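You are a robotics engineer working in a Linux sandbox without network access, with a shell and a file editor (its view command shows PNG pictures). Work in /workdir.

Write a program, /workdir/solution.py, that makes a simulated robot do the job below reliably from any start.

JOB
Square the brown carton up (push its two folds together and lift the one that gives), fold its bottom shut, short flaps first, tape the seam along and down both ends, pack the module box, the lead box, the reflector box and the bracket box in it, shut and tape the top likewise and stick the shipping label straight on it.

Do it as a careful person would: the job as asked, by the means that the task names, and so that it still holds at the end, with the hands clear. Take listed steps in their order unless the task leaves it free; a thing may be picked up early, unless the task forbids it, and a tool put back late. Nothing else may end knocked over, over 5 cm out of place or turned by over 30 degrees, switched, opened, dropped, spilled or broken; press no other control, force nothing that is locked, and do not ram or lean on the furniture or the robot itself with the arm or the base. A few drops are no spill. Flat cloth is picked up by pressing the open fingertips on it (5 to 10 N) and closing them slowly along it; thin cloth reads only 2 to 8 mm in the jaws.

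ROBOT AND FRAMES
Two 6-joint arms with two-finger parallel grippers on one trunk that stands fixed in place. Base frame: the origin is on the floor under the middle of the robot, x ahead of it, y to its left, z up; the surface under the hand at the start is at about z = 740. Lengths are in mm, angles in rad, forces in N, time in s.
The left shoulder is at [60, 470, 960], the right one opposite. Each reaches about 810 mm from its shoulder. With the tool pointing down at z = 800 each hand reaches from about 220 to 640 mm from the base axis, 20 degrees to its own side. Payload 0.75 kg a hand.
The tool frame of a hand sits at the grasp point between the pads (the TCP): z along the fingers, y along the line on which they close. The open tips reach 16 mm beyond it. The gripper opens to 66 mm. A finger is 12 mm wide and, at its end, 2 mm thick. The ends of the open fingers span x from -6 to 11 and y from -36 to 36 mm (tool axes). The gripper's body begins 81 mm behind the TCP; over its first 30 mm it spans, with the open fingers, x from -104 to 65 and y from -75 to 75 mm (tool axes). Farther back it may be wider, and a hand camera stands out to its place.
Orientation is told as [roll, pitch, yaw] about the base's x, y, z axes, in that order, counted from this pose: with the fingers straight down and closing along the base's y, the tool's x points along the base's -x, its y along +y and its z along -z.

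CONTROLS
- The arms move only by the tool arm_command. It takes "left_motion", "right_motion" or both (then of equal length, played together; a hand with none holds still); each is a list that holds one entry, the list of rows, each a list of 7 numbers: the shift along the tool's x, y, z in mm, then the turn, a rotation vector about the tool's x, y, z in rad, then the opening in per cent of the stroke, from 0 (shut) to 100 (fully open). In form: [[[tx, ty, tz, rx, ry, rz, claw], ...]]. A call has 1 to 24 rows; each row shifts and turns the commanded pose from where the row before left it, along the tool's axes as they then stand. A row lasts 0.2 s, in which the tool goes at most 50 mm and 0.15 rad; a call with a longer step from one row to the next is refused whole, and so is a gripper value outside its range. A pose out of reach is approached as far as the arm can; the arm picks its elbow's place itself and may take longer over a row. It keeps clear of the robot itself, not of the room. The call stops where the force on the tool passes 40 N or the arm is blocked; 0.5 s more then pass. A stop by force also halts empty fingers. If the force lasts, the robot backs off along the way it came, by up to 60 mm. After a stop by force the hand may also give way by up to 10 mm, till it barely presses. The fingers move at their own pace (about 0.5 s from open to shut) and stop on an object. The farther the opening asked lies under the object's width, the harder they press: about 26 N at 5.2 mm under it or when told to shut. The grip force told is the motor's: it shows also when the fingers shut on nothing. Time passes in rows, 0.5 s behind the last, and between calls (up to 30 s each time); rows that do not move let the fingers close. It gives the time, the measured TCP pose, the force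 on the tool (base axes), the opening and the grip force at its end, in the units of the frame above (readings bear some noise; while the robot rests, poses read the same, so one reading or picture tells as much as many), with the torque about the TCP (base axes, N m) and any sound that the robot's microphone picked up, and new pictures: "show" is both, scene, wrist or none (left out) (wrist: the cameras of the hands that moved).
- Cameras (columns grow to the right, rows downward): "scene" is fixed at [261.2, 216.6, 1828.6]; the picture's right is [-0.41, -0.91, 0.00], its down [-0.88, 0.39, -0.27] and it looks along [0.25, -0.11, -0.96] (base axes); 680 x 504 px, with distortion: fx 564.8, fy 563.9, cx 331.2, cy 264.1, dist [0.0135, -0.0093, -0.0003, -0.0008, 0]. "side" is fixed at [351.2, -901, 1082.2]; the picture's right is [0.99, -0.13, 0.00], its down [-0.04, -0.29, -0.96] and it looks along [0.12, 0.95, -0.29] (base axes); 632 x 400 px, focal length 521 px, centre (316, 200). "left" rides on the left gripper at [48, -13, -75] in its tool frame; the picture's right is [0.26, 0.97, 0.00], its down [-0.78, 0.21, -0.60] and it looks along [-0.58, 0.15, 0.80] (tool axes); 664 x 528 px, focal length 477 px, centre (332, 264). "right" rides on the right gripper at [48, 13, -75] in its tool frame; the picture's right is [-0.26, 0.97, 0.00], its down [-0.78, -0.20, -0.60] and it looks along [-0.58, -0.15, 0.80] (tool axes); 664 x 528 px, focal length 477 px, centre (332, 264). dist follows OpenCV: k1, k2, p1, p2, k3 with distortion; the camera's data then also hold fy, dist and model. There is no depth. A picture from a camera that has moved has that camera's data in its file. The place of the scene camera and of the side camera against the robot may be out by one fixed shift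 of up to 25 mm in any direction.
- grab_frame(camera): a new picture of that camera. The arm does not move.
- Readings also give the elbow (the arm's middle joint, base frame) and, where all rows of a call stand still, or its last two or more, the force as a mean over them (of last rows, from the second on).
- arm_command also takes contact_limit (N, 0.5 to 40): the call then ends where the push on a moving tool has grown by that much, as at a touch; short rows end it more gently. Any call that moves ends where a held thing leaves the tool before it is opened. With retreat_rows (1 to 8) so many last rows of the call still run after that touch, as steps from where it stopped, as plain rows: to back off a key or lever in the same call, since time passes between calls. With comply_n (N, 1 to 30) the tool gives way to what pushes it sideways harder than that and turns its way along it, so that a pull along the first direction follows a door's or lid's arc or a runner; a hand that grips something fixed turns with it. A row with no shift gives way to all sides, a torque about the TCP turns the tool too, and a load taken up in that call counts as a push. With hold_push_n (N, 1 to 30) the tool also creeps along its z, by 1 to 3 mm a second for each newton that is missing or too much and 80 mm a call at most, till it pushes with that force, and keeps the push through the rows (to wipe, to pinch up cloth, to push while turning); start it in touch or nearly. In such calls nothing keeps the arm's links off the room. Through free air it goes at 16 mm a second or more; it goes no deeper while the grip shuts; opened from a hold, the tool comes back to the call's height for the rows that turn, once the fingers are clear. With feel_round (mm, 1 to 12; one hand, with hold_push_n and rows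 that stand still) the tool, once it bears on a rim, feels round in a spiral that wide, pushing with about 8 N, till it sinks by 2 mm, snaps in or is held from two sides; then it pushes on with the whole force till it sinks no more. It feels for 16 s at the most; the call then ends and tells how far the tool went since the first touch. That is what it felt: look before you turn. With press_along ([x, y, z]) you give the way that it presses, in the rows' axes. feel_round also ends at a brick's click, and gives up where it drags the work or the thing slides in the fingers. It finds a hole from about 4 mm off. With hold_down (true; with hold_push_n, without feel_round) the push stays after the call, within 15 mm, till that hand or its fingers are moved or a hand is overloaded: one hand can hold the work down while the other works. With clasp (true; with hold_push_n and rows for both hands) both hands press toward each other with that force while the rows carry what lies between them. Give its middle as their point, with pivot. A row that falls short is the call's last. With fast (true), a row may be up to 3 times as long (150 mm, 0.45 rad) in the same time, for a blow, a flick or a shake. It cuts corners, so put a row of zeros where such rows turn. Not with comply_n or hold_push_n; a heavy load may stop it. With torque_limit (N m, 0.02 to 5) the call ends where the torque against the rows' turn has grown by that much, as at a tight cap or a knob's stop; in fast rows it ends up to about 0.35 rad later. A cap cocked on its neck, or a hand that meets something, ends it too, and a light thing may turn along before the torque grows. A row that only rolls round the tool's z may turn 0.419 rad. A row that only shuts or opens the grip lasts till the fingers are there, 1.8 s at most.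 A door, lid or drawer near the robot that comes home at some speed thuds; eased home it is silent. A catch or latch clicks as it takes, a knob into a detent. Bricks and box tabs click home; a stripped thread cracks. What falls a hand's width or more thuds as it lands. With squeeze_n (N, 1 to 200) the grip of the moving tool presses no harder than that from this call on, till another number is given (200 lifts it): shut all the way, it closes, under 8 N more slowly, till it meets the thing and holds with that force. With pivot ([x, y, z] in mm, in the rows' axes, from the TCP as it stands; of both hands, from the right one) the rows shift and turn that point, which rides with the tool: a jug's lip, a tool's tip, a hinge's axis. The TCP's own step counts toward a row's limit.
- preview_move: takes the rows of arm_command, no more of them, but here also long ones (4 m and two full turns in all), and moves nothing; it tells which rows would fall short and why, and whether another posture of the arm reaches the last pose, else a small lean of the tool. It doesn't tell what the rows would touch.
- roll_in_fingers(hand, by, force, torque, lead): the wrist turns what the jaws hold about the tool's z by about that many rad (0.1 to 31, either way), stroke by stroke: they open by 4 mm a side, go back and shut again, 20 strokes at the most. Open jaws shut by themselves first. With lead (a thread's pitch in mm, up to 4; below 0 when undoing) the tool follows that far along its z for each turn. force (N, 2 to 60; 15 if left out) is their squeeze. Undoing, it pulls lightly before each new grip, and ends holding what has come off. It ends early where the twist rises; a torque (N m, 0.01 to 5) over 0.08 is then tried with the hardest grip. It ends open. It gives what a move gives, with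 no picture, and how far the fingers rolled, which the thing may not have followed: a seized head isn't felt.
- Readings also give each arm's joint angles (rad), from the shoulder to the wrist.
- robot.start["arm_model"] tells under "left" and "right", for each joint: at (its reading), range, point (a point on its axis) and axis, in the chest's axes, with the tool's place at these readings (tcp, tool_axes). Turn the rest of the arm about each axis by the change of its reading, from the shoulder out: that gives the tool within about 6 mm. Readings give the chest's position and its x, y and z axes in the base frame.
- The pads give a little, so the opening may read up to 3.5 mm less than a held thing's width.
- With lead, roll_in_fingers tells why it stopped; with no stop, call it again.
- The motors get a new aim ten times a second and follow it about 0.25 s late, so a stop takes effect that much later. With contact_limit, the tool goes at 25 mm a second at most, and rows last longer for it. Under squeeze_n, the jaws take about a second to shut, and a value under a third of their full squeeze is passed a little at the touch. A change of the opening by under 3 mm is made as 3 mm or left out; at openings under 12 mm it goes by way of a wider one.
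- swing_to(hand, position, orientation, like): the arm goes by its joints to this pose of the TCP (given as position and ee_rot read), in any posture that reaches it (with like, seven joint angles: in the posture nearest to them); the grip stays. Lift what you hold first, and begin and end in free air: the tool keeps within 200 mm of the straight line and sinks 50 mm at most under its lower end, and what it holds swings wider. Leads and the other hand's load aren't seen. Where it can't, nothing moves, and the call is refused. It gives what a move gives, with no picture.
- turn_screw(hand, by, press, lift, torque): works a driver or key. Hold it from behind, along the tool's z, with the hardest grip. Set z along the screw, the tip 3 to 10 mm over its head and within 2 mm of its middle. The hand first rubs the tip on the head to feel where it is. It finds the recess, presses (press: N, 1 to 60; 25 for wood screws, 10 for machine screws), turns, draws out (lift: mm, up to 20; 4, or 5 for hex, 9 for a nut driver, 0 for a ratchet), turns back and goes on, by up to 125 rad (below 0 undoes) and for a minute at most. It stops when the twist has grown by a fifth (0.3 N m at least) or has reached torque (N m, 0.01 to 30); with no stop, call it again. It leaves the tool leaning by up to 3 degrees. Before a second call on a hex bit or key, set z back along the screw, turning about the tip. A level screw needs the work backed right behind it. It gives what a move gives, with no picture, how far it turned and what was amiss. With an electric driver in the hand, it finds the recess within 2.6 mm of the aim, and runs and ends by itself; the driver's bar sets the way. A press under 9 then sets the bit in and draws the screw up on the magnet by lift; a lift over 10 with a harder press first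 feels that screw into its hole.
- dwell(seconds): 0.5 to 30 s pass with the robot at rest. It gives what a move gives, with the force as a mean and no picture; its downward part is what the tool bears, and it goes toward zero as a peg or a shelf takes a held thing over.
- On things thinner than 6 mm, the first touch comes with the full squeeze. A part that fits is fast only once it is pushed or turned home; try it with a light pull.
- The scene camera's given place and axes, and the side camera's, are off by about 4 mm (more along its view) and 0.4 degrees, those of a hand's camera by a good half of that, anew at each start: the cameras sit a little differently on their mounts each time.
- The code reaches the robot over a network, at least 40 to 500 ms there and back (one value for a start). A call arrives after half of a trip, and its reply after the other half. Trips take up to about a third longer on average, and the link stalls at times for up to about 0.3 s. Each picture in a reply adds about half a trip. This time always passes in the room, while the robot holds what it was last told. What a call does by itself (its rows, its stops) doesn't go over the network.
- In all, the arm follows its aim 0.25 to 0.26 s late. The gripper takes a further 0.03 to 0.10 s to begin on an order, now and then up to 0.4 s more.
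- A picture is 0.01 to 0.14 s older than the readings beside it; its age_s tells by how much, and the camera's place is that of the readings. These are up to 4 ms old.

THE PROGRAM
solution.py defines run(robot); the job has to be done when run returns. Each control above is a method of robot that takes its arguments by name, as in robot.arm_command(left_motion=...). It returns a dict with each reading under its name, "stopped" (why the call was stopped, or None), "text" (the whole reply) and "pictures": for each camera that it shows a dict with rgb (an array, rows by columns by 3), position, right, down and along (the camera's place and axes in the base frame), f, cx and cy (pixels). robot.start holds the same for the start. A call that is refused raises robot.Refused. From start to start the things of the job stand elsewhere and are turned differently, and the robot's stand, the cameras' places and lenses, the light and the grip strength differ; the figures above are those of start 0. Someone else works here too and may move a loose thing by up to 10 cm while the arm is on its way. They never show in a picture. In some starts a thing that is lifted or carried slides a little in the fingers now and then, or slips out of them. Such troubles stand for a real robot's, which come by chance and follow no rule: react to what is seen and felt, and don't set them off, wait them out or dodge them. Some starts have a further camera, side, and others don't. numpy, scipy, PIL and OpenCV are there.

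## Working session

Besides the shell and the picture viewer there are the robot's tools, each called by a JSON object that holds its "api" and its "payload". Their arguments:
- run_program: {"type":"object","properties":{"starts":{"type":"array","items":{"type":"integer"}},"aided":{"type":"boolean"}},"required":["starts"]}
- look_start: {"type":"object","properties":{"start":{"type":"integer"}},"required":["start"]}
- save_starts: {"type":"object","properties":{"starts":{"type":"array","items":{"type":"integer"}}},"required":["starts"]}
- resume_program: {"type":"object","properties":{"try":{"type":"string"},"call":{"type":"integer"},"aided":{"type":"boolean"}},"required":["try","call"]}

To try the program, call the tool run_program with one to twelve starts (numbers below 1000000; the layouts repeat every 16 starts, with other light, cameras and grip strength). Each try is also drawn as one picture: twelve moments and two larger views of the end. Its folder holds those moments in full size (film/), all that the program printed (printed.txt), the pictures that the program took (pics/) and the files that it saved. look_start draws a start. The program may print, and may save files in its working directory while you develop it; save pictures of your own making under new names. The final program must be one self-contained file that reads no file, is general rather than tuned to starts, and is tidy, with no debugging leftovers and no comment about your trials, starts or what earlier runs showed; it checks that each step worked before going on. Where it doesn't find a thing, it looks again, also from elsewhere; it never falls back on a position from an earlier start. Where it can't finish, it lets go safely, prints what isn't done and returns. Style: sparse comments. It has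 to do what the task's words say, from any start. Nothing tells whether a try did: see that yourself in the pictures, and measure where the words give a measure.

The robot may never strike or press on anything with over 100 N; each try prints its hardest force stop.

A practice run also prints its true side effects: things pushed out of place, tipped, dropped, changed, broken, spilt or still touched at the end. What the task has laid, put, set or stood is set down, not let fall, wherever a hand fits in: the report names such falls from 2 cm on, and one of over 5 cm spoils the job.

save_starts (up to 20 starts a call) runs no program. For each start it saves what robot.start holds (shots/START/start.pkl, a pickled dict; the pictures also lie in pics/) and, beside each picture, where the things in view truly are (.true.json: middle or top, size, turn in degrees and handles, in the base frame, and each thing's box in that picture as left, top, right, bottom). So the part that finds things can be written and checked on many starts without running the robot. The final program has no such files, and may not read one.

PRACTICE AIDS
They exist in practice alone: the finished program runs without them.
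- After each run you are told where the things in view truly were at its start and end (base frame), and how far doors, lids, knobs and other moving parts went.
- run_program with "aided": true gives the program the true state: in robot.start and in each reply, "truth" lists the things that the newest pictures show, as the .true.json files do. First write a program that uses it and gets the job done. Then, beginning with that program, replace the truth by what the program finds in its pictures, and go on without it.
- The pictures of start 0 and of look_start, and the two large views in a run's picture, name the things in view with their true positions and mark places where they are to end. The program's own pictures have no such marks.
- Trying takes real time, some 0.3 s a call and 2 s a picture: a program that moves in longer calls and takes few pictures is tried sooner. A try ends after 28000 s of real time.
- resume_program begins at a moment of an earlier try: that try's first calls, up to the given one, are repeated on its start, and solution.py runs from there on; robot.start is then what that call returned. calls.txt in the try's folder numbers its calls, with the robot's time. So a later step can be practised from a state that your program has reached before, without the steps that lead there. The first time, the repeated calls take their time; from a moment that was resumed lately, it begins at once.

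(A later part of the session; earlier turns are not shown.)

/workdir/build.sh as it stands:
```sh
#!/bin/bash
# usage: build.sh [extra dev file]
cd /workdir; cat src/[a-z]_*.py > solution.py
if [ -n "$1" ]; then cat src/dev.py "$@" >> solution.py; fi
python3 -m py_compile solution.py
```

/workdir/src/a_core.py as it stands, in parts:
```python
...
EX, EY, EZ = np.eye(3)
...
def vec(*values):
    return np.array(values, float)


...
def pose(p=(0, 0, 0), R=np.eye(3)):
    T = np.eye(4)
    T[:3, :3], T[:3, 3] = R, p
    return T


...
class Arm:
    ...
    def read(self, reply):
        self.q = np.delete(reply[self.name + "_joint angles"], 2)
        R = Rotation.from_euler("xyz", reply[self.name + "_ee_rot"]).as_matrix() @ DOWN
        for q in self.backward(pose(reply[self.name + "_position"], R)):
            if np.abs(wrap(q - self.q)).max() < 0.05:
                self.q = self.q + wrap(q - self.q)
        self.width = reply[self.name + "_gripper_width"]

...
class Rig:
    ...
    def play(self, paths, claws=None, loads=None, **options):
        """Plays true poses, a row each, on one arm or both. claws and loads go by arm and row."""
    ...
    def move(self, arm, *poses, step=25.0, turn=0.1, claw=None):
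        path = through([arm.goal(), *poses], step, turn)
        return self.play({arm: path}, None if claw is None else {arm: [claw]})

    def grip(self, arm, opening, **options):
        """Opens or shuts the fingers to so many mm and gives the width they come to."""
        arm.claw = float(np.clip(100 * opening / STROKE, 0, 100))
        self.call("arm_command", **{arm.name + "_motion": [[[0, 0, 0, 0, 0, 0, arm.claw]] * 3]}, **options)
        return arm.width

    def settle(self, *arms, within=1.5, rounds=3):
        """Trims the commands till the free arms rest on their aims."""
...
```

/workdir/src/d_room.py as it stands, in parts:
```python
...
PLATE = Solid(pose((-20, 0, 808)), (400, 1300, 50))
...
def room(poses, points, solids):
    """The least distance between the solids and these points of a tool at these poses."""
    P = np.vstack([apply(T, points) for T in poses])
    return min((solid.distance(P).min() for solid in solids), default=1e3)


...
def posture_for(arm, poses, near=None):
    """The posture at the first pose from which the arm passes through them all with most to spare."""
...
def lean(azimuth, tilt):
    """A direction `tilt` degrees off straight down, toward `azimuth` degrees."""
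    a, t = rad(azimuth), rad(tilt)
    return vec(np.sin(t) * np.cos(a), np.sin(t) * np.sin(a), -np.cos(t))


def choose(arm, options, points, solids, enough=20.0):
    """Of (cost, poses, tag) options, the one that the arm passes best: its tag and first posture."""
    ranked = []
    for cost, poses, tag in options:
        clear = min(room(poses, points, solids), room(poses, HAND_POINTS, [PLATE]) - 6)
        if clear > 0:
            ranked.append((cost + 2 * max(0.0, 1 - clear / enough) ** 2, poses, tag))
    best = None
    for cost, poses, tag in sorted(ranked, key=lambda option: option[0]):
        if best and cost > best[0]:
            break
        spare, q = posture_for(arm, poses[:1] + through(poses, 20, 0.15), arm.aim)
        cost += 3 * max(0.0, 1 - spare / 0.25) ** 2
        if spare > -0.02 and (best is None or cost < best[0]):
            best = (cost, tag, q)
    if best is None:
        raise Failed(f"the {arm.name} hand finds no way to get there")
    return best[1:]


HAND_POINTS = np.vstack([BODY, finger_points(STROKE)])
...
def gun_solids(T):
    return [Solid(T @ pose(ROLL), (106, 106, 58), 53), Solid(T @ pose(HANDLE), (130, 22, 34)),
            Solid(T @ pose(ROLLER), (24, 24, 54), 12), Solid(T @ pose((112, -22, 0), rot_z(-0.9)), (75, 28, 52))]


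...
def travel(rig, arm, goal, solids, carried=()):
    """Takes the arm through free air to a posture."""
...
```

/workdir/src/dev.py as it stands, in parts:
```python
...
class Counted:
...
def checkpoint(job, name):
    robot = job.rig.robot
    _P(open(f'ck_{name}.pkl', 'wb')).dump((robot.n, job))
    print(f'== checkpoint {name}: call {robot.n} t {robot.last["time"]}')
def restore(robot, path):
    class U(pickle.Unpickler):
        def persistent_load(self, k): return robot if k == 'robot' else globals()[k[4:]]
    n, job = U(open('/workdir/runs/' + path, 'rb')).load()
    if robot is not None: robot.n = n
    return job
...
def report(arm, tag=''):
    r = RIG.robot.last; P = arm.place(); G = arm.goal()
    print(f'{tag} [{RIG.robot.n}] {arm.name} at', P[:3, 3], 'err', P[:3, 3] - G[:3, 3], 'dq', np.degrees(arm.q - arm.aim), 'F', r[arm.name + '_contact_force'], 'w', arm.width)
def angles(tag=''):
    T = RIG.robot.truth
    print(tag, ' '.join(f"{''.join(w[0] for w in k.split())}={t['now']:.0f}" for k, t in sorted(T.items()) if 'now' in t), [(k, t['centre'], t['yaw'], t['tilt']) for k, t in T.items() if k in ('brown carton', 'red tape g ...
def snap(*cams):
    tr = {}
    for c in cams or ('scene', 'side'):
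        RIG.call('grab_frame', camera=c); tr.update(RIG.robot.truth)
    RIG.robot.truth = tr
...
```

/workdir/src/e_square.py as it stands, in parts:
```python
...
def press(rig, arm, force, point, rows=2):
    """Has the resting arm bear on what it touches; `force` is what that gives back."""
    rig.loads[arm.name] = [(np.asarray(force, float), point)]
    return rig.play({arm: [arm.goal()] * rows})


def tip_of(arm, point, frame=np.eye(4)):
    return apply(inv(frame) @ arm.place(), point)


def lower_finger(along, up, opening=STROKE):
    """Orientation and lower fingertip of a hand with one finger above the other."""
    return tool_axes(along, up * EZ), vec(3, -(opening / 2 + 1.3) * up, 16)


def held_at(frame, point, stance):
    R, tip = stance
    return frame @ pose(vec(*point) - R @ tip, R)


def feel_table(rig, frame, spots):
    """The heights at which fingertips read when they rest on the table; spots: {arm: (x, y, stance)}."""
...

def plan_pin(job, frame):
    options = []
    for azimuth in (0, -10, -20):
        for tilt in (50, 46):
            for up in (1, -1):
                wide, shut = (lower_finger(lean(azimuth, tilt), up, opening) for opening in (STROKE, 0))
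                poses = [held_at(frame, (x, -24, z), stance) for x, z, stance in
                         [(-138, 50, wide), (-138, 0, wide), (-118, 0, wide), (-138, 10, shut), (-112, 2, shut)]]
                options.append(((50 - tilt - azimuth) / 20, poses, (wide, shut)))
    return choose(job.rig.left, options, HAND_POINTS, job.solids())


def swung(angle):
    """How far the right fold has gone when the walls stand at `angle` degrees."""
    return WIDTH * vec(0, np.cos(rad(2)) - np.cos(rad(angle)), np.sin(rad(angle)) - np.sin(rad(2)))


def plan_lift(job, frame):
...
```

```bash
cd /workdir && cat src/dev.py tmp/e13.py tmp/lib.py tmp/dry.py
```

```text
# ---- development harness
import os, pickle, time, json
np.set_printoptions(precision=1, suppress=True, linewidth=200)
class Counted:
    def __init__(self, robot):
        self._r = robot; self.n = 0; self.start = robot.start; self.Refused = robot.Refused; self.last = robot.start; self.truth = {}
    def __getattr__(self, name):
        f = getattr(self._r, name)
        def g(**k):
            r = f(**k); self.n += 1
            if 'time' in r: self.last = r
            extra = [l for l in r.get('text', '').split('\n') if l and not l.startswith(('time', 'left_', 'right_', 'chest', 'stopped', 'picture')) and 'joints allow' not in l and 'stops so far' not in l]
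            if extra and name != 'grab_frame': print(f'   #{self.n} {name}:', ' | '.join(extra)[:260])
            if r.get('pictures'):
                self.truth = {t['name'].replace('brown carton ', ''): t for t in r.get('truth', [])}
            return r
        return g
def _enc(o):
    if isinstance(o, (list, tuple)): return type(o)(_enc(v) for v in o)
    if isinstance(o, dict): return {k: _enc(v) for k, v in o.items()}
    return o
class _P(pickle.Pickler):
    def persistent_id(self, o):
        if isinstance(o, type) and globals().get(o.__name__) is o and o.__module__ == Counted.__module__: return 'cls:' + o.__name__
        if isinstance(o, Counted): return 'robot'
def checkpoint(job, name):
    robot = job.rig.robot
    _P(open(f'ck_{name}.pkl', 'wb')).dump((robot.n, job))
    print(f'== checkpoint {name}: call {robot.n} t {robot.last["time"]}')
def restore(robot, path):
    class U(pickle.Unpickler):
        def persistent_load(self, k): return robot if k == 'robot' else globals()[k[4:]]
    n, job = U(open('/workdir/runs/' + path, 'rb')).load()
    if robot is not None: robot.n = n
    return job
class Bag: pass
def keep(name, obj): _P(open(name + '.pkl', 'wb')).dump((0, obj))
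def best(arm, T, lim=0.05):
    qs = [q for q in arm.postures(T) if margin(q) > lim]
    return min(qs, key=lambda q: abs(q[3]) + 0.3 * abs(q[5])) if qs else None
def report(arm, tag=''):
    r = RIG.robot.last; P = arm.place(); G = arm.goal()
    print(f'{tag} [{RIG.robot.n}] {arm.name} at', P[:3, 3], 'err', P[:3, 3] - G[:3, 3], 'dq', np.degrees(arm.q - arm.aim), 'F', r[arm.name + '_contact_force'], 'w', arm.width)
def angles(tag=''):
    T = RIG.robot.truth
    print(tag, ' '.join(f"{''.join(w[0] for w in k.split())}={t['now']:.0f}" for k, t in sorted(T.items()) if 'now' in t), [(k, t['centre'], t['yaw'], t['tilt']) for k, t in T.items() if k in ('brown carton', 'red tape gun')])
def snap(*cams):
    tr = {}
    for c in cams or ('scene', 'side'):
        RIG.call('grab_frame', camera=c); tr.update(RIG.robot.truth)
    RIG.robot.truth = tr
def quiet_truth(): pass
TIP = vec(3, 0, 16)
def tip_pose(F, p, along, across, tip=TIP):
    R = tool_axes(along, across)
    return F @ pose(vec(*p) - R @ tip, R)
def true_solids(off, skip=()):
    out = []
    for k, t in RIG.robot.truth.items():
        if k in skip or 'size' not in t or 'centre' not in t or k == 'brown carton': continue
        T = pose(vec(*t['centre']) + off, rot_z(rad(t['yaw'])))
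        out += gun_solids(T) if 'gun' in k else [Solid(T, t['size'])]
    return out
def preview(arm, *poses):
    rows = []; told = arm.told; q = arm.aim
    for T in poses:
        q = arm.solve(T, q); N = arm.forward(q); D = inv(told) @ N; told = N
        rows.append([*D[:3, 3].tolist(), *to_rotvec(D[:3, :3]).tolist(), arm.claw])
    return RIG.robot._r.preview_move(**{arm.name + '_motion': [rows]})['text']
def stances(azs, tilts, rolls):
    for a in azs:
        for t in tilts:
            for r in rolls: yield lean(a, t), vec(np.cos(rad(r)), np.sin(rad(r)), 0)
class J:
    def solids(self): return self.S
def locate_flat(rig, arm, frame, solids):
    q = survey_postures(arm, frame, 8)
    q = min(q, key=lambda q: np.abs(q - arm.aim).sum())
    travel(rig, arm, q, solids); rig.call('dwell', seconds=0.5)
    view = rig.look(arm)
    P, found, n = match_flat(view, frame, (80, 50, 30, 16, 8, 6))
    def moved(v): return nudged(frame, vec(v[0], v[1], 0, 0, 0, v[2] / 100))
    fit = least_squares(lambda v: ((view.project(apply(moved(v), P)) - found) * n).sum(1), np.zeros(3), loss='soft_l1')
    print('located', fit.x, np.sqrt(np.mean(fit.fun ** 2)))
    return moved(fit.x)
def run(robot):
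    global RIG
    robot = Counted(robot); old = restore(robot, '008_start13/ck_cal.pkl'); RIG = rig = old.rig
    job = J(); job.rig = rig; F = job.frame = old.frame
    L, R = rig.left, rig.right
    snap('scene', 'side'); job.off = F[:3, 3] - vec(425, 55, 740); job.S = true_solids(job.off)
    G = shifted(F, vec(35, 15, 0)); slide_flat(job, F, G); rig.grip(L, 66); rig.grip(R, 66); park(rig, R)
    F = job.frame = locate_flat(rig, L, G, job.S); snap('scene'); angles()
    checkpoint(job, 'slid')
    (pin, deep), ql = plan_pin(job, F); (x, lift), qr = plan_lift(job, F); print(pin[0][:, 2], pin[1], x, lift[0][:, 2], lift[1])

    travel(rig, L, ql, job.S); travel(rig, R, qr, job.S)
    zl, zr = feel_table(rig, F, {L: (-138, -24, pin), R: (x, -268, lift)}); print('table', zl, zr)
    rig.move(R, held_at(F, (x, -266, zr + 1), lift), held_at(F, (x, -254, zr + 0.5), lift), step=3); seat = tip_of(R, lift[1], F); print(seat)
    rig.move(L, held_at(F, (-138, -24, zl + 8), pin), held_at(F, (-133, -24, zl + 6.5), pin), step=4); rig.settle(L, within=0.8); print(tip_of(L, pin[1], F))
    rig.move(L, held_at(F, (-119, -24, zl + 5), pin), step=3); print(tip_of(L, pin[1], F))
    rig.move(L, held_at(F, (-119, -24, zl + 1), pin), step=2); press(rig, L, 12 * EZ, pin[1]); print(tip_of(L, pin[1], F)); snap('left', 'side'); angles()
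    def arc(a, extra=0): return held_at(F, seat + swung(a) + (0, extra, 0), lift)
    rig.play({R: [arc(a, min(1, a / 6)) for a in np.arange(3, 17.1, 1)]}); snap('side', 'left'); angles('stage 1'); report(R); report(L)
    rig.play({R: [arc(a, 1) for a in np.arange(15, 5.9, -3)]}); snap('side'); angles('lowered')
    rig.loads['left'] = (); rig.move(L, L.goal() @ pose((0, 0, -65)), step=12); rig.grip(L, 0); snap('side'); angles('unpinned')
    rig.move(L, held_at(F, (-138, -24, zl + 8), deep), step=8); rig.settle(L); snap('left')
    rig.move(L, held_at(F, (-116, -24, zl + 6), deep), held_at(F, (-116, -24, zl + 1), deep), step=3); press(rig, L, 12 * EZ, deep[1]); print(tip_of(L, deep[1], F)); snap('left', 'side'); angles('deep')
    job.x, job.lift, job.seat = x, lift, seat
    checkpoint(job, 'deep')
    for a, b in [(6, 30), (30, 60), (60, 90)]:
        rig.play({R: [arc(t, np.interp(t, [6, 30], [1, 3])) for t in np.arange(a + 2, b + .1, 2)]}); snap('side'); angles(f'push {b}'); report(R); report(L)
    checkpoint(job, 'ninety')
    for a, b in [(90, 60), (60, 110), (110, 70)]:
        rig.play({R: [arc(p, 3) for p in np.linspace(a, b, 2 + abs(a - b) // 4)[1:]]}); snap('side'); angles(f'to {b}')
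import glob
for _f in sorted(glob.glob('/workdir/src/[a-z]_*.py')) + ['/workdir/src/dev.py']: exec(compile(open(_f).read(), _f, 'exec'))
def bgr(a): return np.clip(a, 0, 255).astype(np.uint8)[..., ::-1].copy()
def show(ims, cols, sc=1):
    ims=[cv2.resize(i,None,fx=sc,fy=sc,interpolation=cv2.INTER_AREA) for i in ims]
    H=max(i.shape[0] for i in ims); W=max(i.shape[1] for i in ims)
    ims=[cv2.copyMakeBorder(i,0,H-i.shape[0],0,W-i.shape[1],0) for i in ims]
    while len(ims)%cols: ims.append(np.zeros_like(ims[0]))
    cv2.imwrite('/workdir/tmp/m.png',np.vstack([np.hstack(ims[i:i+cols]) for i in range(0,len(ims),cols)]))
# kinematic dry run of solution.py (no pictures): catches planning errors
import runpy, sys, os, pickle, numpy as np
os.chdir('/tmp')
G = runpy.run_path('/workdir/solution.py'); G = G['run'].__globals__
class Fake:
    class Refused(Exception): pass
    def __init__(s): s.start = pickle.load(open('/workdir/shots/13/start.pkl', 'rb')); s.t = 0
    def reply(s, **k):
        r = dict(time=s.t, stopped=None, text='', pictures={}, truth=[])
        rig = G['RIG']
        for a in rig.arms:
            T = a.forward(a.aim); r[a.name + '_position'] = T[:3, 3]; r[a.name + '_ee_rot'] = G['Rotation'].from_matrix(T[:3, :3] @ G['DOWN']).as_euler('xyz'); r[a.name + '_joint angles'] = np.insert(a.aim, 2, 0); r[a.name + '_gripper_width'] = max(a.claw * .66, float(os.environ.get('W', 0))); r[a.name + '_contact_force'] = r[a.name + '_ft_torque'] = [0, 0, 0]
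        s.t += 1
        return r
    arm_command = swing_to = dwell = grab_frame = reply
for _n in ('locate_flat',):
    if _n in G: G[_n] = lambda rig, arm, frame, *a: frame
G['checkpoint'] = lambda *a: None
G['keep'] = lambda *a: None
if len(sys.argv) < 2: G['report'] = G['angles'] = lambda *a: None
G['run'](Fake())
print('dry ok')
```

```bash
cd /workdir && ls runs/030_start13 runs/030_start13/pics runs/030_start13/film && cat runs/030_start13/printed.txt | tail -30 && python3 -c "
import pickle
s=pickle.load(open('shots/13/start.pkl','rb'))
import json,glob
for f in sorted(glob.glob('shots/13/pics/*true.json')):
    print(f)
    for t in json.load(open(f))['things']: print('  ',{k:v for k,v in t.items() if k!='box'})
" | cut -c1-260 | head -60
```

```text
runs/030_start13:
calls.txt
ck_deep.pkl
ck_ninety.pkl
ck_slid.pkl
film
film.png
pics
printed.txt
solution.py

runs/030_start13/film:
00_67s.png
01_70s.png
02_82s.png
03_87s.png
04_93s.png
05_104s.png
06_110s.png
07_122s.png
08_129s.png
09_136s.png
10_155s.png
11_158s.png

runs/030_start13/pics:
066_scene.json
066_scene.png
067_side.json
067_side.png
095_left.json
095_left.png
096_scene.json
096_scene.png
112_left.json
112_left.png
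113_side.json
113_side.png
115_side.json
115_side.png
116_left.json
116_left.png
119_side.json
119_side.png
122_side.json
122_side.png
128_left.json
128_left.png
131_left.json
131_left.png
132_side.json
132_side.png
134_side.json
134_side.png
137_side.json
137_side.png
139_side.json
139_side.png
141_side.json
141_side.png
144_side.json
144_side.png
146_side.json
146_side.png
table 0.056172965277639264 4.47445100710722
[ -42.1 -255.1    4.7]
[-133.5  -24.2    6.7]
[-119.4  -24.3    5.7]
[-117.9  -25.9    2.1]
 bbf=0 btf=0 bw=178 fbf=-0 ftf=0 lbf=0 lw=2 rbf=0 rw=2 [('brown carton', [463.0, 78.0, 742.0], -90.0, 0), ('red tape gun', [454.0, -310.0, 769.0], 0.0, 0)]
stage 1 bbf=0 btf=0 bw=178 fbf=-0 lbf=0 lw=2 rbf=0 rw=2 [('brown carton', [463.0, 78.0, 742.0], -90.0, 0), ('red tape gun', [454.0, -310.0, 769.0], 0.0, 0)]
 [96] right at [ 420.3 -158.8  818.7] err [0.3 1.3 0.6] dq [ 0.1  0.1 -0.3  0.   0.2  0.1] F [-2.3, -0.2, -5.0] w 65.9
 [96] left at [353.   43.8 778. ] err [ 0.8 -1.8  1.1] dq [ 0.   0.  -0.1 -0.5 -0.1  0.2] F [-2.2, 2.8, 16.8] w 64.1
lowered bbf=0 btf=0 bw=178 fbf=-0 lbf=0 lw=2 rbf=0 rw=2 [('brown carton', [463.0, 78.0, 742.0], -90.0, 0), ('red tape gun', [454.0, -310.0, 769.0], 0.0, 0)]
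unpinned bbf=0 btf=0 bw=178 fbf=3 lbf=-2 lw=2 rbf=0 rw=2 [('brown carton', [429.0, 82.0, 773.0], -90.0, 14), ('red tape gun', [454.0, -310.0, 769.0], 0.0, 0)]
   #102 arm_command: left hand out of reach, approached as far as the arm can: row 1 (row 1: the arm would meet the robot's body; short by 3.0 mm and 0.0 rad)
   #105 arm_command: left hand out of reach, approached as far as the arm can: row 1 (row 1: the arm would meet the robot's body; short by 8.0 mm and 0.017 rad)
stopped: stopped in row 1 (left hand): the held thing left the tool; the commanded pose is now the measured one
[-137.5  -24.1   11.3]
deep bbf=0 btf=-1 bw=178 fbf=1 lbf=-0 lw=2 rbf=0 rw=2 [('brown carton', [473.0, 74.0, 742.0], -97.0, 0), ('red tape gun', [454.0, -310.0, 769.0], 0.0, 0)]
== checkpoint deep: call 110 t 138.2
push 30 bbf=0 btf=-1 bw=178 fbf=1 lbf=-0 lw=2 rbf=0 rw=2 [('brown carton', [473.0, 74.0, 742.0], -97.0, 0), ('red tape gun', [454.0, -310.0, 769.0], 0.0, 0)]
 [112] right at [ 420.9 -142.4  854.6] err [0.9 2.2 5.3] dq [ 0.2 -0.5 -0.3 -0.3 -0.   0.7] F [-1.3, -0.7, -4.9] w 65.9
 [112] left at [310.4  46.1 762.9] err [-1.1  0.8 -1.5] dq [ 0.   0.   0.2  0.1 -0.2  0.2] F [0.9, -1.6, 0.7] w 0.0
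push 60 bbf=0 btf=-1 bw=178 fbf=1 ftf=1 lbf=-0 lw=2 rbf=0 rw=2 [('brown carton', [473.0, 74.0, 742.0], -97.0, 0)]
 [114] right at [420.2 -87.8 907.7] err [0.3 1.9 3.5] dq [ 0.3 -0.4 -0.2 -0.5 -0.4  0.6] F [-7.8, -5.5, 0.6] w 65.9
 [114] left at [310.2  46.6 762.5] err [-1.3  1.3 -1.9] dq [ 0.   0.   0.3  0.2 -0.2  0.2] F [0.7, -1.0, 0.0] w 0.0
push 90 bbf=0 btf=-1 bw=178 fbf=1 ftf=1 lbf=-0 lw=2 rbf=0 rw=2 [('brown carton', [473.0, 74.0, 742.0], -97.0, 0)]
 [116] right at [420.2 -13.  928.9] err [0.3 1.7 4.6] dq [ 0.1 -0.1 -0.8 -0.5  0.6  0.5] F [-7.0, -7.3, -1.3] w 65.9
 [116] left at [309.9  46.8 762.1] err [-1.6  1.5 -2.2] dq [ 0.1  0.1  0.3  0.2 -0.2  0.3] F [0.3, -0.3, 0.4] w 0.0
== checkpoint ninety: call 116 t 149.1
to 60 bbf=0 btf=-1 bw=178 fbf=1 ftf=1 lbf=-0 lw=2 rbf=0 rw=2 [('brown carton', [473.0, 74.0, 742.0], -97.0, 0)]
to 110 bbf=0 bw=178 fbf=1 ftf=1 lbf=-0 ltf=-1 lw=2 rbf=0 rw=2 [('brown carton', [473.0, 74.0, 742.0], -97.0, 0)]
to 70 bbf=0 btf=-1 bw=178 fbf=1 ftf=1 lbf=-0 lw=2 rbf=0 rw=2 [('brown carton', [473.0, 74.0, 742.0], -97.0, 0)]
shots/13/pics/000_left.true.json
   {'name': 'brown carton', 'centre': [425.0, 55.0, 742.0], 'size': [220.0, 101.0, 4.0], 'yaw': -90.0, 'tilt': 0, 'foot_top_z': [740.0, 743.0]}
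   {'name': 'module box', 'centre': [305.0, 272.0, 758.0], 'size': [150.0, 58.0, 36.0], 'yaw': -105.0, 'tilt': 0, 'foot_top_z': [740.0, 776.0]}
   {'name': 'brown carton inside', 'top': [380.0, 55.0, 818.0], 'size': [208.0, 138.0], 'yaw': -90.0}
   {'name': 'lead box', 'centre': [445.0, 244.0, 755.0], 'size': [80.0, 55.0, 30.0], 'yaw': 174.0, 'tilt': 0, 'foot_top_z': [740.0, 770.0]}
   {'name': 'reflector box', 'centre': [401.0, 463.0, 751.0], 'size': [70.0, 52.0, 22.0], 'yaw': 10.0, 'tilt': 0, 'foot_top_z': [740.0, 762.0]}
   {'name': 'bracket box', 'centre': [419.0, -461.0, 756.0], 'size': [76.0, 44.0, 32.0], 'yaw': 79.0, 'tilt': 0, 'foot_top_z': [740.0, 772.0]}
   {'name': 'shipping label', 'centre': [555.0, 270.0, 815.0], 'size': [76.0, 114.0, 0.0], 'yaw': -90.0, 'tilt': 0, 'foot_top_z': [814.0, 816.0]}
   {'name': 'brown carton back bottom flap', 'centre': [336.0, -95.0, 751.0], 'handles': [[306.0, -131.0, 751.0]], 'moves': 'turns', 'axis': [0.0, -1.0, 0.0], 'pivot': [374.0, -95.0, 751.0], 'now': 0.0, 'shut_open': [90.0, 0.0]}
   {'name': 'brown carton front bottom flap', 'centre': [336.0, 55.0, 742.0], 'handles': [[306.0, 91.0, 742.0]], 'moves': 'turns', 'axis': [0.0, 1.0, 0.0], 'pivot': [374.0, 55.0, 742.0], 'now': 0.0, 'shut_open': [90.0, 0.0]}
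   {'name': 'brown carton right bottom flap', 'centre': [340.0, -130.0, 744.0], 'handles': [[310.0, -106.0, 744.0]], 'moves': 'turns', 'axis': [0.0, 1.0, -0.03], 'pivot': [378.0, -130.0, 744.0], 'now': -0.0, 'shut_open': [90.0, 0.0]}
   {'name': 'brown carton left bottom flap', 'centre': [340.0, 90.0, 748.0], 'handles': [[310.0, 66.0, 749.0]], 'moves': 'turns', 'axis': [0.0, -1.0, 0.03], 'pivot': [378.0, 90.0, 748.0], 'now': 0.0, 'shut_open': [90.0, 0.0]}
   {'name': 'label feeder', 'centre': [581.0, 270.0, 777.0], 'size': [120.0, 118.0, 75.0], 'yaw': -90.0, 'tilt': 0, 'foot_top_z': [740.0, 815.0]}
   {'name': 'brown carton back wall', 'centre': [425.0, -95.0, 751.0], 'moves': 'turns', 'axis': [-1.0, 0.0, 0.0], 'pivot': [425.0, -205.0, 749.0], 'now': 178.0, 'shut_open': [90.0, 0.0]}
   {'name': 'brown carton right wall', 'centre': [425.0, -130.0, 744.0], 'moves': 'turns', 'axis': [-1.0, 0.0, 0.0], 'pivot': [425.0, -55.0, 743.0], 'now': 2.0, 'shut_open': [90.0, 0.0]}
   {'name': 'brown carton left wall', 'centre': [425.0, 90.0, 748.0], 'moves': 'turns', 'axis': [-1.0, 0.0, 0.0], 'pivot': [425.0, 15.0, 749.0], 'now': 2.0, 'shut_open': [90.0, 0.0]}
   {'name': 'brown carton back top flap', 'centre': [514.0, -95.0, 751.0], 'handles': [[544.0, -95.0, 751.0]], 'moves': 'turns', 'axis': [0.0, 1.0, 0.0], 'pivot': [476.0, -95.0, 751.0], 'now': 0.0, 'shut_open': [90.0, 0.0]}
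shots/13/pics/000_right.true.json
   {'name': 'brown carton', 'centre': [425.0, 55.0, 742.0], 'size': [220.0, 101.0, 4.0], 'yaw': -90.0, 'tilt': 0, 'foot_top_z': [740.0, 743.0]}
   {'name': 'module box', 'centre': [305.0, 272.0, 758.0], 'size': [150.0, 58.0, 36.0], 'yaw': -105.0, 'tilt': 0, 'foot_top_z': [740.0, 776.0]}
   {'name': 'brown carton inside', 'top': [380.0, 55.0, 818.0], 'size': [208.0, 138.0], 'yaw': -90.0}
   {'name': 'lead box', 'centre': [445.0, 244.0, 755.0], 'size': [80.0, 55.0, 30.0], 'yaw': 174.0, 'tilt': 0, 'foot_top_z': [740.0, 770.0]}
   {'name': 'reflector box', 'centre': [401.0, 463.0, 751.0], 'size': [70.0, 52.0, 22.0], 'yaw': 10.0, 'tilt': 0, 'foot_top_z': [740.0, 762.0]}
   {'name': 'bracket box', 'centre': [419.0, -461.0, 756.0], 'size': [76.0, 44.0, 32.0], 'yaw': 79.0, 'tilt': 0, 'foot_top_z': [740.0, 772.0]}
   {'name': 'shipping label', 'centre': [555.0, 270.0, 815.0], 'size': [76.0, 114.0, 0.0], 'yaw': -90.0, 'tilt': 0, 'foot_top_z': [814.0, 816.0]}
   {'name': 'brown carton back bottom flap', 'centre': [336.0, -95.0, 751.0], 'handles': [[306.0, -131.0, 751.0]], 'moves': 'turns', 'axis': [0.0, -1.0, 0.0], 'pivot': [374.0, -95.0, 751.0], 'now': 0.0, 'shut_open': [90.0, 0.0]}
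   {'name': 'brown carton front bottom flap', 'centre': [336.0, 55.0, 742.0], 'handles': [[306.0, 91.0, 742.0]], 'moves': 'turns', 'axis': [0.0, 1.0, 0.0], 'pivot': [374.0, 55.0, 742.0], 'now': 0.0, 'shut_open': [90.0, 0.0]}
   {'name': 'brown carton right bottom flap', 'centre': [340.0, -130.0, 744.0], 'handles': [[310.0, -106.0, 744.0]], 'moves': 'turns', 'axis': [0.0, 1.0, -0.03], 'pivot': [378.0, -130.0, 744.0], 'now': -0.0, 'shut_open': [90.0, 0.0]}
   {'name': 'brown carton left bottom flap', 'centre': [340.0, 90.0, 748.0], 'handles': [[310.0, 66.0, 749.0]], 'moves': 'turns', 'axis': [0.0, -1.0, 0.03], 'pivot': [378.0, 90.0, 748.0], 'now': 0.0, 'shut_open': [90.0, 0.0]}
   {'name': 'label feeder', 'centre': [581.0, 270.0, 777.0], 'size': [120.0, 118.0, 75.0], 'yaw': -90.0, 'tilt': 0, 'foot_top_z': [740.0, 815.0]}
   {'name': 'brown carton back wall', 'centre': [425.0, -95.0, 751.0], 'moves': 'turns', 'axis': [-1.0, 0.0, 0.0], 'pivot': [425.0, -205.0, 749.0], 'now': 178.0, 'shut_open': [90.0, 0.0]}
   {'name': 'brown carton right wall', 'centre': [425.0, -130.0, 744.0], 'moves': 'turns', 'axis': [-1.0, 0.0, 0.0], 'pivot': [425.0, -55.0, 743.0], 'now': 2.0, 'shut_open': [90.0, 0.0]}
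   {'name': 'brown carton left wall', 'centre': [425.0, 90.0, 748.0], 'moves': 'turns', 'axis': [-1.0, 0.0, 0.0], 'pivot': [425.0, 15.0, 749.0], 'now': 2.0, 'shut_open': [90.0, 0.0]}
   {'name': 'brown carton back top flap', 'centre': [514.0, -95.0, 751.0], 'handles': [[544.0, -95.0, 751.0]], 'moves': 'turns', 'axis': [0.0, 1.0, 0.0], 'pivot': [476.0, -95.0, 751.0], 'now': 0.0, 'shut_open': [90.0, 0.0]}
shots/13/pics/000_scene.true.json
   {'name': 'brown carton', 'centre': [425.0, 55.0, 742.0], 'size': [220.0, 101.0, 4.0], 'yaw': -90.0, 'tilt': 0, 'foot_top_z': [740.0, 743.0]}
   {'name': 'module box', 'centre': [305.0, 272.0, 758.0], 'size': [150.0, 58.0, 36.0], 'yaw': -105.0, 'tilt': 0, 'foot_top_z': [740.0, 776.0]}
   {'name': 'brown carton inside', 'top': [380.0, 55.0, 818.0], 'size': [208.0, 138.0], 'yaw': -90.0}
   {'name': 'lead box', 'centre': [445.0, 244.0, 755.0], 'size': [80.0, 55.0, 30.0], 'yaw': 174.0, 'tilt': 0, 'foot_top_z': [740.0, 770.0]}
   {'name': 'reflector box', 'centre': [401.0, 463.0, 751.0], 'size': [70.0, 52.0, 22.0], 'yaw': 10.0, 'tilt': 0, 'foot_top_z': [740.0, 762.0]}
   {'name': 'bracket box', 'centre': [419.0, -461.0, 756.0], 'size': [76.0, 44.0, 32.0], 'yaw': 79.0, 'tilt': 0, 'foot_top_z': [740.0, 772.0]}
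   {'name': 'shipping label', 'centre': [555.0, 270.0, 815.0], 'size': [76.0, 114.0, 0.0], 'yaw': -90.0, 'tilt': 0, 'foot_top_z': [814.0, 816.0]}
   {'name': 'brown carton back bottom flap', 'centre': [336.0, -95.0, 751.0], 'handles': [[306.0, -131.0, 751.0]], 'moves': 'turns', 'axis': [0.0, -1.0, 0.0], 'pivot': [374.0, -95.0, 751.0], 'now': 0.0, 'shut_open': [90.0, 0.0]}
   {'name': 'brown carton front bottom flap', 'centre': [336.0, 55.0, 742.0], 'handles': [[306.0, 91.0, 742.0]], 'moves': 'turns', 'axis': [0.0, 1.0, 0.0], 'pivot': [374.0, 55.0, 742.0], 'now': 0.0, 'shut_open': [90.0, 0.0]}
   {'name': 'brown carton right bottom flap', 'centre': [340.0, -130.0, 744.0], 'handles': [[310.0, -106.0, 744.0]], 'moves': 'turns', 'axis': [0.0, 1.0, -0.03], 'pivot': [378.0, -130.0, 744.0], 'now': -0.0, 'shut_open': [90.0, 0.0]}
   {'name': 'brown carton left bottom flap', 'centre': [340.0, 90.0, 748.0], 'handles': [[310.0, 66.0, 749.0]], 'moves': 'turns', 'axis': [0.0, -1.0, 0.03], 'pivot': [378.0, 90.0, 748.0], 'now': 0.0, 'shut_open': [90.0, 0.0]}
   {'name': 'label feeder', 'centre': [581.0, 270.0, 777.0], 'size': [120.0, 118.0, 75.0], 'yaw': -90.0, 'tilt': 0, 'foot_top_z': [740.0, 815.0]}
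   {'name': 'brown carton back wall', 'centre': [425.0, -95.0, 751.0], 'moves': 'turns', 'axis': [-1.0, 0.0, 0.0], 'pivot': [425.0, -205.0, 749.0], 'now': 178.0, 'shut_open': [90.0, 0.0]}
   {'name': 'brown carton right wall', 'centre': [425.0, -130.0, 744.0], 'moves': 'turns', 'axis': [-1.0, 0.0, 0.0], 'pivot': [425.0, -55.0, 743.0], 'now': 2.0, 'shut_open': [90.0, 0.0]}
   {'name': 'brown carton left wall', 'centre': [425.0, 90.0, 748.0], 'moves': 'turns', 'axis': [-1.0, 0.0, 0.0], 'pivot': [425.0, 15.0, 749.0], 'now': 2.0, 'shut_open': [90.0, 0.0]}
   {'name': 'brown carton back top flap', 'centre': [514.0, -95.0, 751.0], 'handles': [[544.0, -95.0, 751.0]], 'moves': 'turns', 'axis': [0.0, 1.0, 0.0], 'pivot': [476.0, -95.0, 751.0], 'now': 0.0, 'shut_open': [90.0, 0.0]}
shots/13/pics/000_side.true.json
   {'name': 'brown carton', 'centre': [425.0, 55.0, 742.0], 'size': [220.0, 101.0, 4.0], 'yaw': -90.0, 'tilt': 0, 'foot_top_z': [740.0, 743.0]}
   {'name': 'module box', 'centre': [305.0, 272.0, 758.0], 'size': [150.0, 58.0, 36.0], 'yaw': -105.0, 'tilt': 0, 'foot_top_z': [740.0, 776.0]}
   {'name': 'brown carton inside', 'top': [380.0, 55.0, 818.0], 'size': [208.0, 138.0], 'yaw': -90.0}
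   {'name': 'lead box', 'centre': [445.0, 244.0, 755.0], 'size': [80.0, 55.0, 30.0], 'yaw': 174.0, 'tilt': 0, 'foot_top_z': [740.0, 770.0]}
   {'name': 'reflector box', 'centre': [401.0, 463.0, 751.0], 'size': [70.0, 52.0, 22.0], 'yaw': 10.0, 'tilt': 0, 'foot_top_z': [740.0, 762.0]}
   {'name': 'bracket box', 'centre': [419.0, -461.0, 756.0], 'size': [76.0, 44.0, 32.0], 'yaw': 79.0, 'tilt': 0, 'foot_top_z': [740.0, 772.0]}
   {'name': 'shipping label', 'centre': [555.0, 270.0, 815.0], 'size': [76.0, 114.0, 0.0], 'yaw': -90.0, 'tilt': 0, 'foot_top_z': [814.0, 816.0]}
   {'name': 'brown carton back bottom flap', 'centre': [336.0, -95.0, 751.0], 'handles': [[306.0, -131.0, 751.0]], 'moves': 'turns', 'axis': [0.0, -1.0, 0.0], 'pivot': [374.0, -95.0, 751.0], 'now': 0.0, 'shut_open': [90.0, 0.0]}
```

View /workdir/start0/pics/000_scene.png

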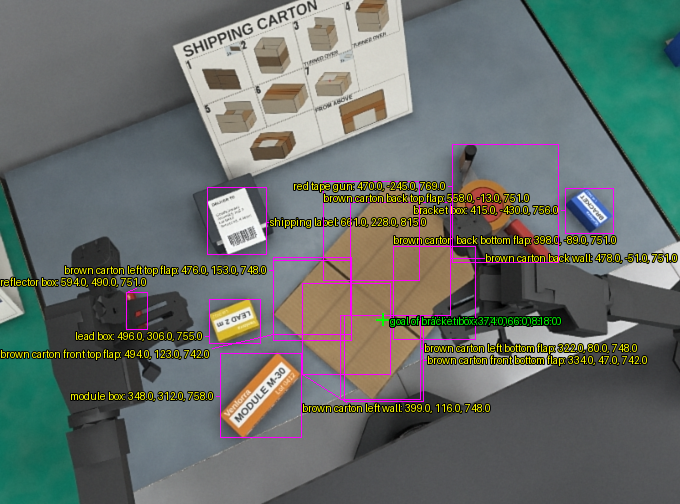

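```bash
cd /workdir && python3 - <<'E'
import re
s=open('src/d_room.py').read()
s=s.replace("        if clear > 0:\n","        if clear > 4:\n").replace("room(poses, HAND_POINTS, [PLATE]) - 6)","room(poses, HAND_POINTS, [PLATE]))")
open('src/d_room.py','w').write(s)
s=open('src/e_square.py').read()
a=s.index("def plan_pin"); b=s.index("def swung")
s=s[:a]+'''def plan_pin(job, frame):
    options = []
    for azimuth in (0, -10, -20):
        for tilt in (50, 46):
            for up in (1, -1):
                wide, shut = lower_finger(lean(azimuth, tilt), up), lower_finger(lean(azimuth, 45), up, 0)
                poses = [held_at(frame, (x, -24, z), stance) for x, z, stance in
                         [(-136, 50, wide), (-136, 0, wide), (-118, 0, wide), (-132, 10, shut), (-112, 2, shut)]]
                options.append(((50 - tilt - azimuth) / 20, poses, (wide, shut)))
    return choose(job.rig.left, options, HAND_POINTS, job.solids(), 10)


'''+s[b:]
open('src/e_square.py','w').write(s)
E
cat > tmp/e14.py <<'E'
class J:
    def solids(self): return self.S
def run(robot):
    global RIG
    robot = Counted(robot); job = restore(robot, '030_start13/ck_slid.pkl'); RIG = rig = job.rig
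    F = job.frame; L, R = rig.left, rig.right
    print(len(job.S), [s.T[:3, 3] for s in job.S], job.off)
    job.S += gun_solids(pose(vec(454, -310, 769) + job.off))
    (pin, deep), ql = plan_pin(job, F); (x, lift), qr = plan_lift(job, F); print(pin[0][:, 2], pin[1], x, lift[0][:, 2], lift[1])
    travel(rig, L, ql, job.S); travel(rig, R, qr, job.S)
    zl, zr = feel_table(rig, F, {L: (-136, -24, pin), R: (x, -268, lift)}); print('table', zl, zr)
    rig.move(R, held_at(F, (x, -266, zr + 1), lift), held_at(F, (x, -254, zr + 0.5), lift), step=3); seat = tip_of(R, lift[1], F); print(seat)
    rig.move(L, held_at(F, (-136, -24, zl + 8), pin), held_at(F, (-133, -24, zl + 6.5), pin), step=4); rig.settle(L, within=0.8); print(tip_of(L, pin[1], F))
    rig.move(L, held_at(F, (-119, -24, zl + 5), pin), step=3); print(tip_of(L, pin[1], F))
    rig.move(L, held_at(F, (-119, -24, zl + 1), pin), step=2); press(rig, L, 12 * EZ, pin[1]); print(tip_of(L, pin[1], F)); snap('left', 'side'); angles()
    def arc(a, extra=0): return held_at(F, seat + swung(a) + (0, extra, 0), lift)
    rig.play({R: [arc(a, min(1, a / 6)) for a in np.arange(3, 19.1, 1)]}); snap('side', 'left'); angles('stage 1'); report(R); report(L)
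    job.x, job.lift, job.seat, job.pin, job.deep, job.zl = x, lift, seat, pin, deep, zl
    checkpoint(job, 'one')
    rig.play({R: [arc(a, 1) for a in np.arange(17, 5.9, -3)]}); snap('side'); angles('lowered')
    rig.loads['left'] = (); rig.move(L, held_at(F, (-121, -24, zl + 7), pin), held_at(F, (-136, -24, zl + 7), pin), held_at(F, (-136, -24, zl + 35), pin), step=6)
    rig.grip(L, 0); snap('side'); angles('unpinned')
    rig.move(L, held_at(F, (-132, -24, zl + 40), deep), held_at(F, (-132, -24, zl + 8), deep), step=8); rig.settle(L); snap('left')
    rig.move(L, held_at(F, (-118, -24, zl + 6), deep), held_at(F, (-118, -24, zl + 1), deep), step=3); press(rig, L, 12 * EZ, deep[1]); print(tip_of(L, deep[1], F)); snap('left', 'side'); angles('deep')
    checkpoint(job, 'deep')
    for a, b in [(6, 30), (30, 60), (60, 90)]:
        rig.play({R: [arc(t, np.interp(t, [6, 30], [1, 3])) for t in np.arange(a + 2, b + .1, 2)]}); snap('side'); angles(f'push {b}'); report(R); report(L)
    checkpoint(job, 'ninety')
    for a, b in [(90, 60), (60, 104), (104, 70)]:
        rig.play({R: [arc(p, 3) for p in np.linspace(a, b, 2 + abs(a - b) // 4)[1:]]}); snap('side'); angles(f'to {b}')
E
./build.sh tmp/e14.py && python3 tmp/dry.py
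```

```text
5 [array([303.7, 274.5, 758. ]), array([443.7, 246.5, 755. ]), array([399.7, 465.5, 751. ]), array([ 417.7, -458.5,  756. ]), array([553.7, 272.5, 815. ])] [-1.3  2.5  0. ]
[ 0.8  0.  -0.6] [  3.  -34.3  16. ] -70 [ 0.   0.7 -0.7] [  3.  -34.3  16. ]
table -3.0000000000000426 -2.999999999999936
[ -70.  -254.    -2.5]
[-133.   -24.     3.5]
[-119.  -24.    2.]
[-119.  -24.   -2.]
[-118.  -24.   -2.]
dry ok
```

{"api": "resume_program", "payload": {"try": "030_start13", "call": 79, "aided": true}}

```text
start 13: the program ran to its end; ended at 161 s after 42 calls; force stops 0; side effects: none; picture: runs/031_start13/film.png
truly, at the start (base frame, mm): brown carton middle [425.0, 55.0, 742.0], turned -90.0 degrees; module box middle [305.0, 272.0, 758.0], turned -105.0 degrees; brown carton inside top [380.0, 55.0, 818.0], turned -90.0 degrees; lead box middle [445.0, 244.0, 755.0], turned 174.0 degrees; reflector box middle [401.0, 463.0, 751.0], turned 10.0 degrees; bracket box middle [419.0, -461.0, 756.0], turned 79.0 degrees; shipping label middle [555.0, 270.0, 815.0], turned -90.0 degrees; brown carton back bottom flap middle [336.0, -95.0, 751.0], turned to 0.0 degrees (shut 90.0, open 0.0); brown carton front bottom flap middle [336.0, 55.0, 742.0], turned to 0.0 degrees (shut 90.0, open 0.0); brown carton right bottom flap middle [340.0, -130.0, 744.0], turned to -0.0 degrees (shut 90.0, open 0.0); brown carton left bottom flap middle [340.0, 90.0, 748.0], turned to 0.0 degrees (shut 90.0, open 0.0); label feeder middle [581.0, 270.0, 777.0], turned -90.0 degrees; brown carton back wall middle [425.0, -95.0, 751.0], turned to 178.0 degrees (shut 90.0, open 0.0); brown carton right wall middle [425.0, -130.0, 744.0], turned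 to 2.0 degrees (shut 90.0, open 0.0); brown carton left wall middle [425.0, 90.0, 748.0], turned to 2.0 degrees (shut 90.0, open 0.0); brown carton back top flap middle [514.0, -95.0, 751.0], turned to 0.0 degrees (shut 90.0, open 0.0)
truly, at the end (base frame, mm): brown carton middle [476.0, 68.0, 742.0], turned -95.0 degrees; module box middle [305.0, 272.0, 758.0], turned -105.0 degrees; brown carton inside top [431.0, 72.0, 818.0], turned -95.0 degrees; lead box middle [445.0, 244.0, 755.0], turned 174.0 degrees; reflector box middle [401.0, 463.0, 751.0], turned 10.0 degrees; bracket box middle [419.0, -461.0, 756.0], turned 79.0 degrees; shipping label middle [555.0, 270.0, 815.0], turned -90.0 degrees; brown carton front bottom flap middle [387.0, 75.0, 742.0], turned to 0.4 degrees (shut 90.0, open 0.0); brown carton left bottom flap middle [394.0, 110.0, 748.0], turned to 0.0 degrees (shut 90.0, open 0.0); brown carton back bottom flap middle [374.0, -74.0, 751.0], turned to 0.0 degrees (shut 90.0, open 0.0); brown carton right bottom flap middle [375.0, -109.0, 745.0], turned to 0.4 degrees (shut 90.0, open 0.0); brown carton left wall middle [479.0, 103.0, 748.0], turned to 2.0 degrees (shut 90.0, open 0.0); brown carton back wall middle [463.0, -82.0, 751.0], turned to 178.0 degrees (shut 90.0, open 0.0); brown carton right wall middle [460.0, -117.0, 744.0], turned to 2.0 degrees (shut 90.0, open 0.0); brown carton back top flap middle [551.0, -89.0, 752.0], turned to -1.0 degrees (shut 90.0, open 0.0); brown carton front top flap middle [564.0, 60.0, 742.0], turned to 1.1 degrees (shut 90.0, open 0.0)
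truly, parts that move: brown carton back bottom flap turns from 90 (shut) to 0 (open) degrees: 0 at the start, 0 to 0 on the way, 0 at the end; brown carton front bottom flap turns from 90 (shut) to 0 (open) degrees: 0 at the start, -0.1 to 2.7 on the way, 0.4 at the end; brown carton right bottom flap turns from 90 (shut) to 0 (open) degrees: -0 at the start, -0 to 0.4 on the way, 0.4 at the end; brown carton left bottom flap turns from 90 (shut) to 0 (open) degrees: 0 at the start, -2.2 to 0 on the way, 0 at the end; brown carton back wall turns from 90 (shut) to 0 (open) degrees: 178 at the start, 162.4 to 178 on the way, 178 at the end; brown carton right wall turns from 90 (shut) to 0 (open) degrees: 2 at the start, 2 to 17.6 on the way, 2 at the end; brown carton left wall turns from 90 (shut) to 0 (open) degrees: 2 at the start, 2 to 17.6 on the way, 2 at the end; brown carton back top flap turns from 90 (shut) to 0 (open) degrees: 0 at the start, -1 to 0 on the way, -1 at the end
18 rbf=0 rtf=-0 rw=18 [('brown carton', [464.0, 73.0, 742.0], -92.0, 0), ('red tape gun', [454.0, -310.0, 769.0], 0.0, 0)]
 [97] right at [ 393.  -159.1  818.3] err [ 0.3 -1.6 -2.5] dq [-0.2  0.3  0.  -0.1 -0.  -0.1] F [0.4, -3.0, -7.3] w 65.9
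 [97] left at [350.6  44.6 778.6] err [ 1. -1.  1.] dq [-0.1 -0.  -0.1 -0.3  0.1 -0.2] F [-1.8, 3.4, 17.3] w 64.0
== checkpoint one: call 97 t 128.6
lowered bbf=0 bw=173 fbf=-0 lbf=-0 lw=7 rbf=0 rtf=-0 rw=7 [('brown carton', [464.0, 73.0, 742.0], -92.0, 0), ('red tape gun', [454.0, -310.0, 769.0], 0.0, 0)]
unpinned bbf=0 bw=178 fbf=3 lbf=-2 lw=2 rbf=0 rtf=1 rw=2 [('brown carton', [460.0, 77.0, 768.0], -92.0, 12), ('red tape gun', [454.0, -310.0, 769.0], 0.0, 0)]
stopped: stopped in row 1 (left hand): the held thing left the tool; the commanded pose is now the measured one
[-118.4  -26.2   -0.3]
deep bbf=0 btf=-1 bw=178 fbf=0 lbf=0 lw=2 rbf=0 rw=2 [('brown carton', [476.0, 68.0, 742.0], -95.0, 0), ('red tape gun', [454.0, -310.0, 769.0], 0.0, 0)]
== checkpoint deep: call 109 t 141.8
push 30 bbf=0 btf=-1 bw=178 fbf=0 lbf=0 lw=2 rbf=0 rw=2 [('brown carton', [476.0, 68.0, 742.0], -95.0, 0), ('red tape gun', [454.0, -310.0, 769.0], 0.0, 0)]
 [111] right at [ 394.5 -143.8  852.2] err [ 1.9 -0.2  5.2] dq [-0.1 -0.8  0.3  0.7 -0.3 -0.6] F [-0.9, -1.3, -5.6] w 65.9
 [111] left at [330.1  43.5 752. ] err [-0.3 -2.1 -1.2] dq [-0.   0.2 -0.2 -0.1  0.5 -0.1] F [-2.0, 0.9, 9.1] w 0.0
push 60 bbf=0 btf=-1 bw=178 fbf=0 ftf=1 lbf=0 lw=2 rbf=0 rw=2 [('brown carton', [476.0, 68.0, 742.0], -95.0, 0)]
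 [113] right at [393.5 -90.  906.2] err [ 0.9 -1.3  4.3] dq [-0.1 -0.8  0.6  0.4 -0.6 -0.4] F [-6.7, -5.5, -1.0] w 65.9
 [113] left at [330.1  43.5 752. ] err [-0.3 -2.1 -1.2] dq [-0.   0.2 -0.1 -0.2  0.5  0.3] F [-1.0, 0.5, 8.0] w 0.0
push 90 bbf=0 bw=178 fbf=0 ftf=1 lbf=0 ltf=-1 lw=2 rbf=0 rw=2 [('brown carton', [476.0, 68.0, 742.0], -95.0, 0)]
 [115] right at [393.8 -13.6 926.2] err [1.3 0.1 4.2] dq [ 0.  -0.4 -0.1 -0.4 -0.3  0.3] F [-6.6, -7.6, 0.2] w 65.9
 [115] left at [330.1  43.5 752. ] err [-0.3 -2.1 -1.2] dq [-0.   0.2 -0.1 -0.2  0.5  0.3] F [-0.9, 0.2, 8.7] w 0.0
== checkpoint ninety: call 115 t 152.7
to 60 bbf=0 btf=-1 bw=178 fbf=0 ftf=1 lbf=0 lw=2 rbf=0 rw=2 [('brown carton', [476.0, 68.0, 742.0], -95.0, 0)]
to 104 bbf=0 bw=178 fbf=0 ftf=1 lbf=0 ltf=-1 lw=2 rbf=0 rw=2 [('brown carton', [476.0, 68.0, 742.0], -95.0, 0)]
to 70 bbf=0 btf=-1 bw=178 fbf=0 ftf=1 lbf=0 lw=2 rbf=0 rw=2 [('brown carton', [476.0, 68.0, 742.0], -95.0, 0)]
```

```bash
cd /workdir
cat > tmp/e15.py <<'E'
class J:
    def solids(self): return self.S
def run(robot):
    global RIG
    robot = Counted(robot); job = restore(robot, '030_start13/ck_slid.pkl'); RIG = rig = job.rig
    F = job.frame; L, R = rig.left, rig.right
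    job.S += gun_solids(pose(vec(454, -310, 769) + job.off))
    def st(t): return lower_finger(lean(0, t), 1, 0)[0], vec(3, -2.25, 16)
    pin = st(30)
    ql = posture_for(L, [held_at(F, (-136, -24, 50), pin), held_at(F, (-126, -24, 0), pin), held_at(F, (-120, -24, 0), st(45))])[1]
    (x, lift), qr = plan_lift(job, F)
    rig.grip(L, 0)
    travel(rig, L, ql, job.S); travel(rig, R, qr, job.S)
    zl, zr = feel_table(rig, F, {L: (-138, -24, pin), R: (x, -268, lift)}); print('table', zl, zr)
    rig.move(R, held_at(F, (x, -266, zr + 1), lift), held_at(F, (x, -254, zr + 0.5), lift), step=3); seat = tip_of(R, lift[1], F); print(seat)
    rig.move(L, held_at(F, (-138, -24, zl + 8), pin), held_at(F, (-135, -24, zl + 6), pin), step=4); rig.settle(L, within=0.8); print(tip_of(L, pin[1], F))
    rig.move(L, held_at(F, (-125, -24, zl + 5.5), pin), step=2); print(tip_of(L, pin[1], F)); snap('left', 'side'); angles()
    rig.move(L, held_at(F, (-123.5, -24, zl + 2), pin), step=1.5); press(rig, L, 12 * EZ, pin[1]); print(tip_of(L, pin[1], F)); snap('left', 'side'); angles()
    def arc(a, extra=0): return held_at(F, seat + swung(a) + (0, extra, 0), lift)
    rig.play({R: [arc(a, min(1, a / 6)) for a in np.arange(3, 15.1, 1)]}); snap('side', 'left'); angles('stage 1'); report(R); print(tip_of(L, pin[1], F))
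    job.x, job.lift, job.seat, job.pin, job.zl = x, lift, seat, pin, zl
    checkpoint(job, 'one')
    rig.move(L, held_at(F, (-112, -24, zl + 2), st(36)), held_at(F, (-110, -24, zl + 2), st(45)), step=2, turn=0.03); print(tip_of(L, pin[1], F)); snap('side', 'left'); angles('deep')
    for a, b in [(15, 30), (30, 60), (60, 90)]:
        rig.play({R: [arc(t, np.interp(t, [6, 30], [1, 3])) for t in np.arange(a + 1, b + .1, 2)]}); snap('side'); angles(f'push {b}'); report(R); print(tip_of(L, pin[1], F))
    checkpoint(job, 'ninety')
    for a, b in [(90, 60), (60, 104), (104, 70)]:
        rig.play({R: [arc(p, 3) for p in np.linspace(a, b, 2 + abs(a - b) // 4)[1:]]}); snap('side'); angles(f'to {b}')
E
./build.sh tmp/e15.py && python3 tmp/dry.py | tail -1
```

```text
dry ok
```

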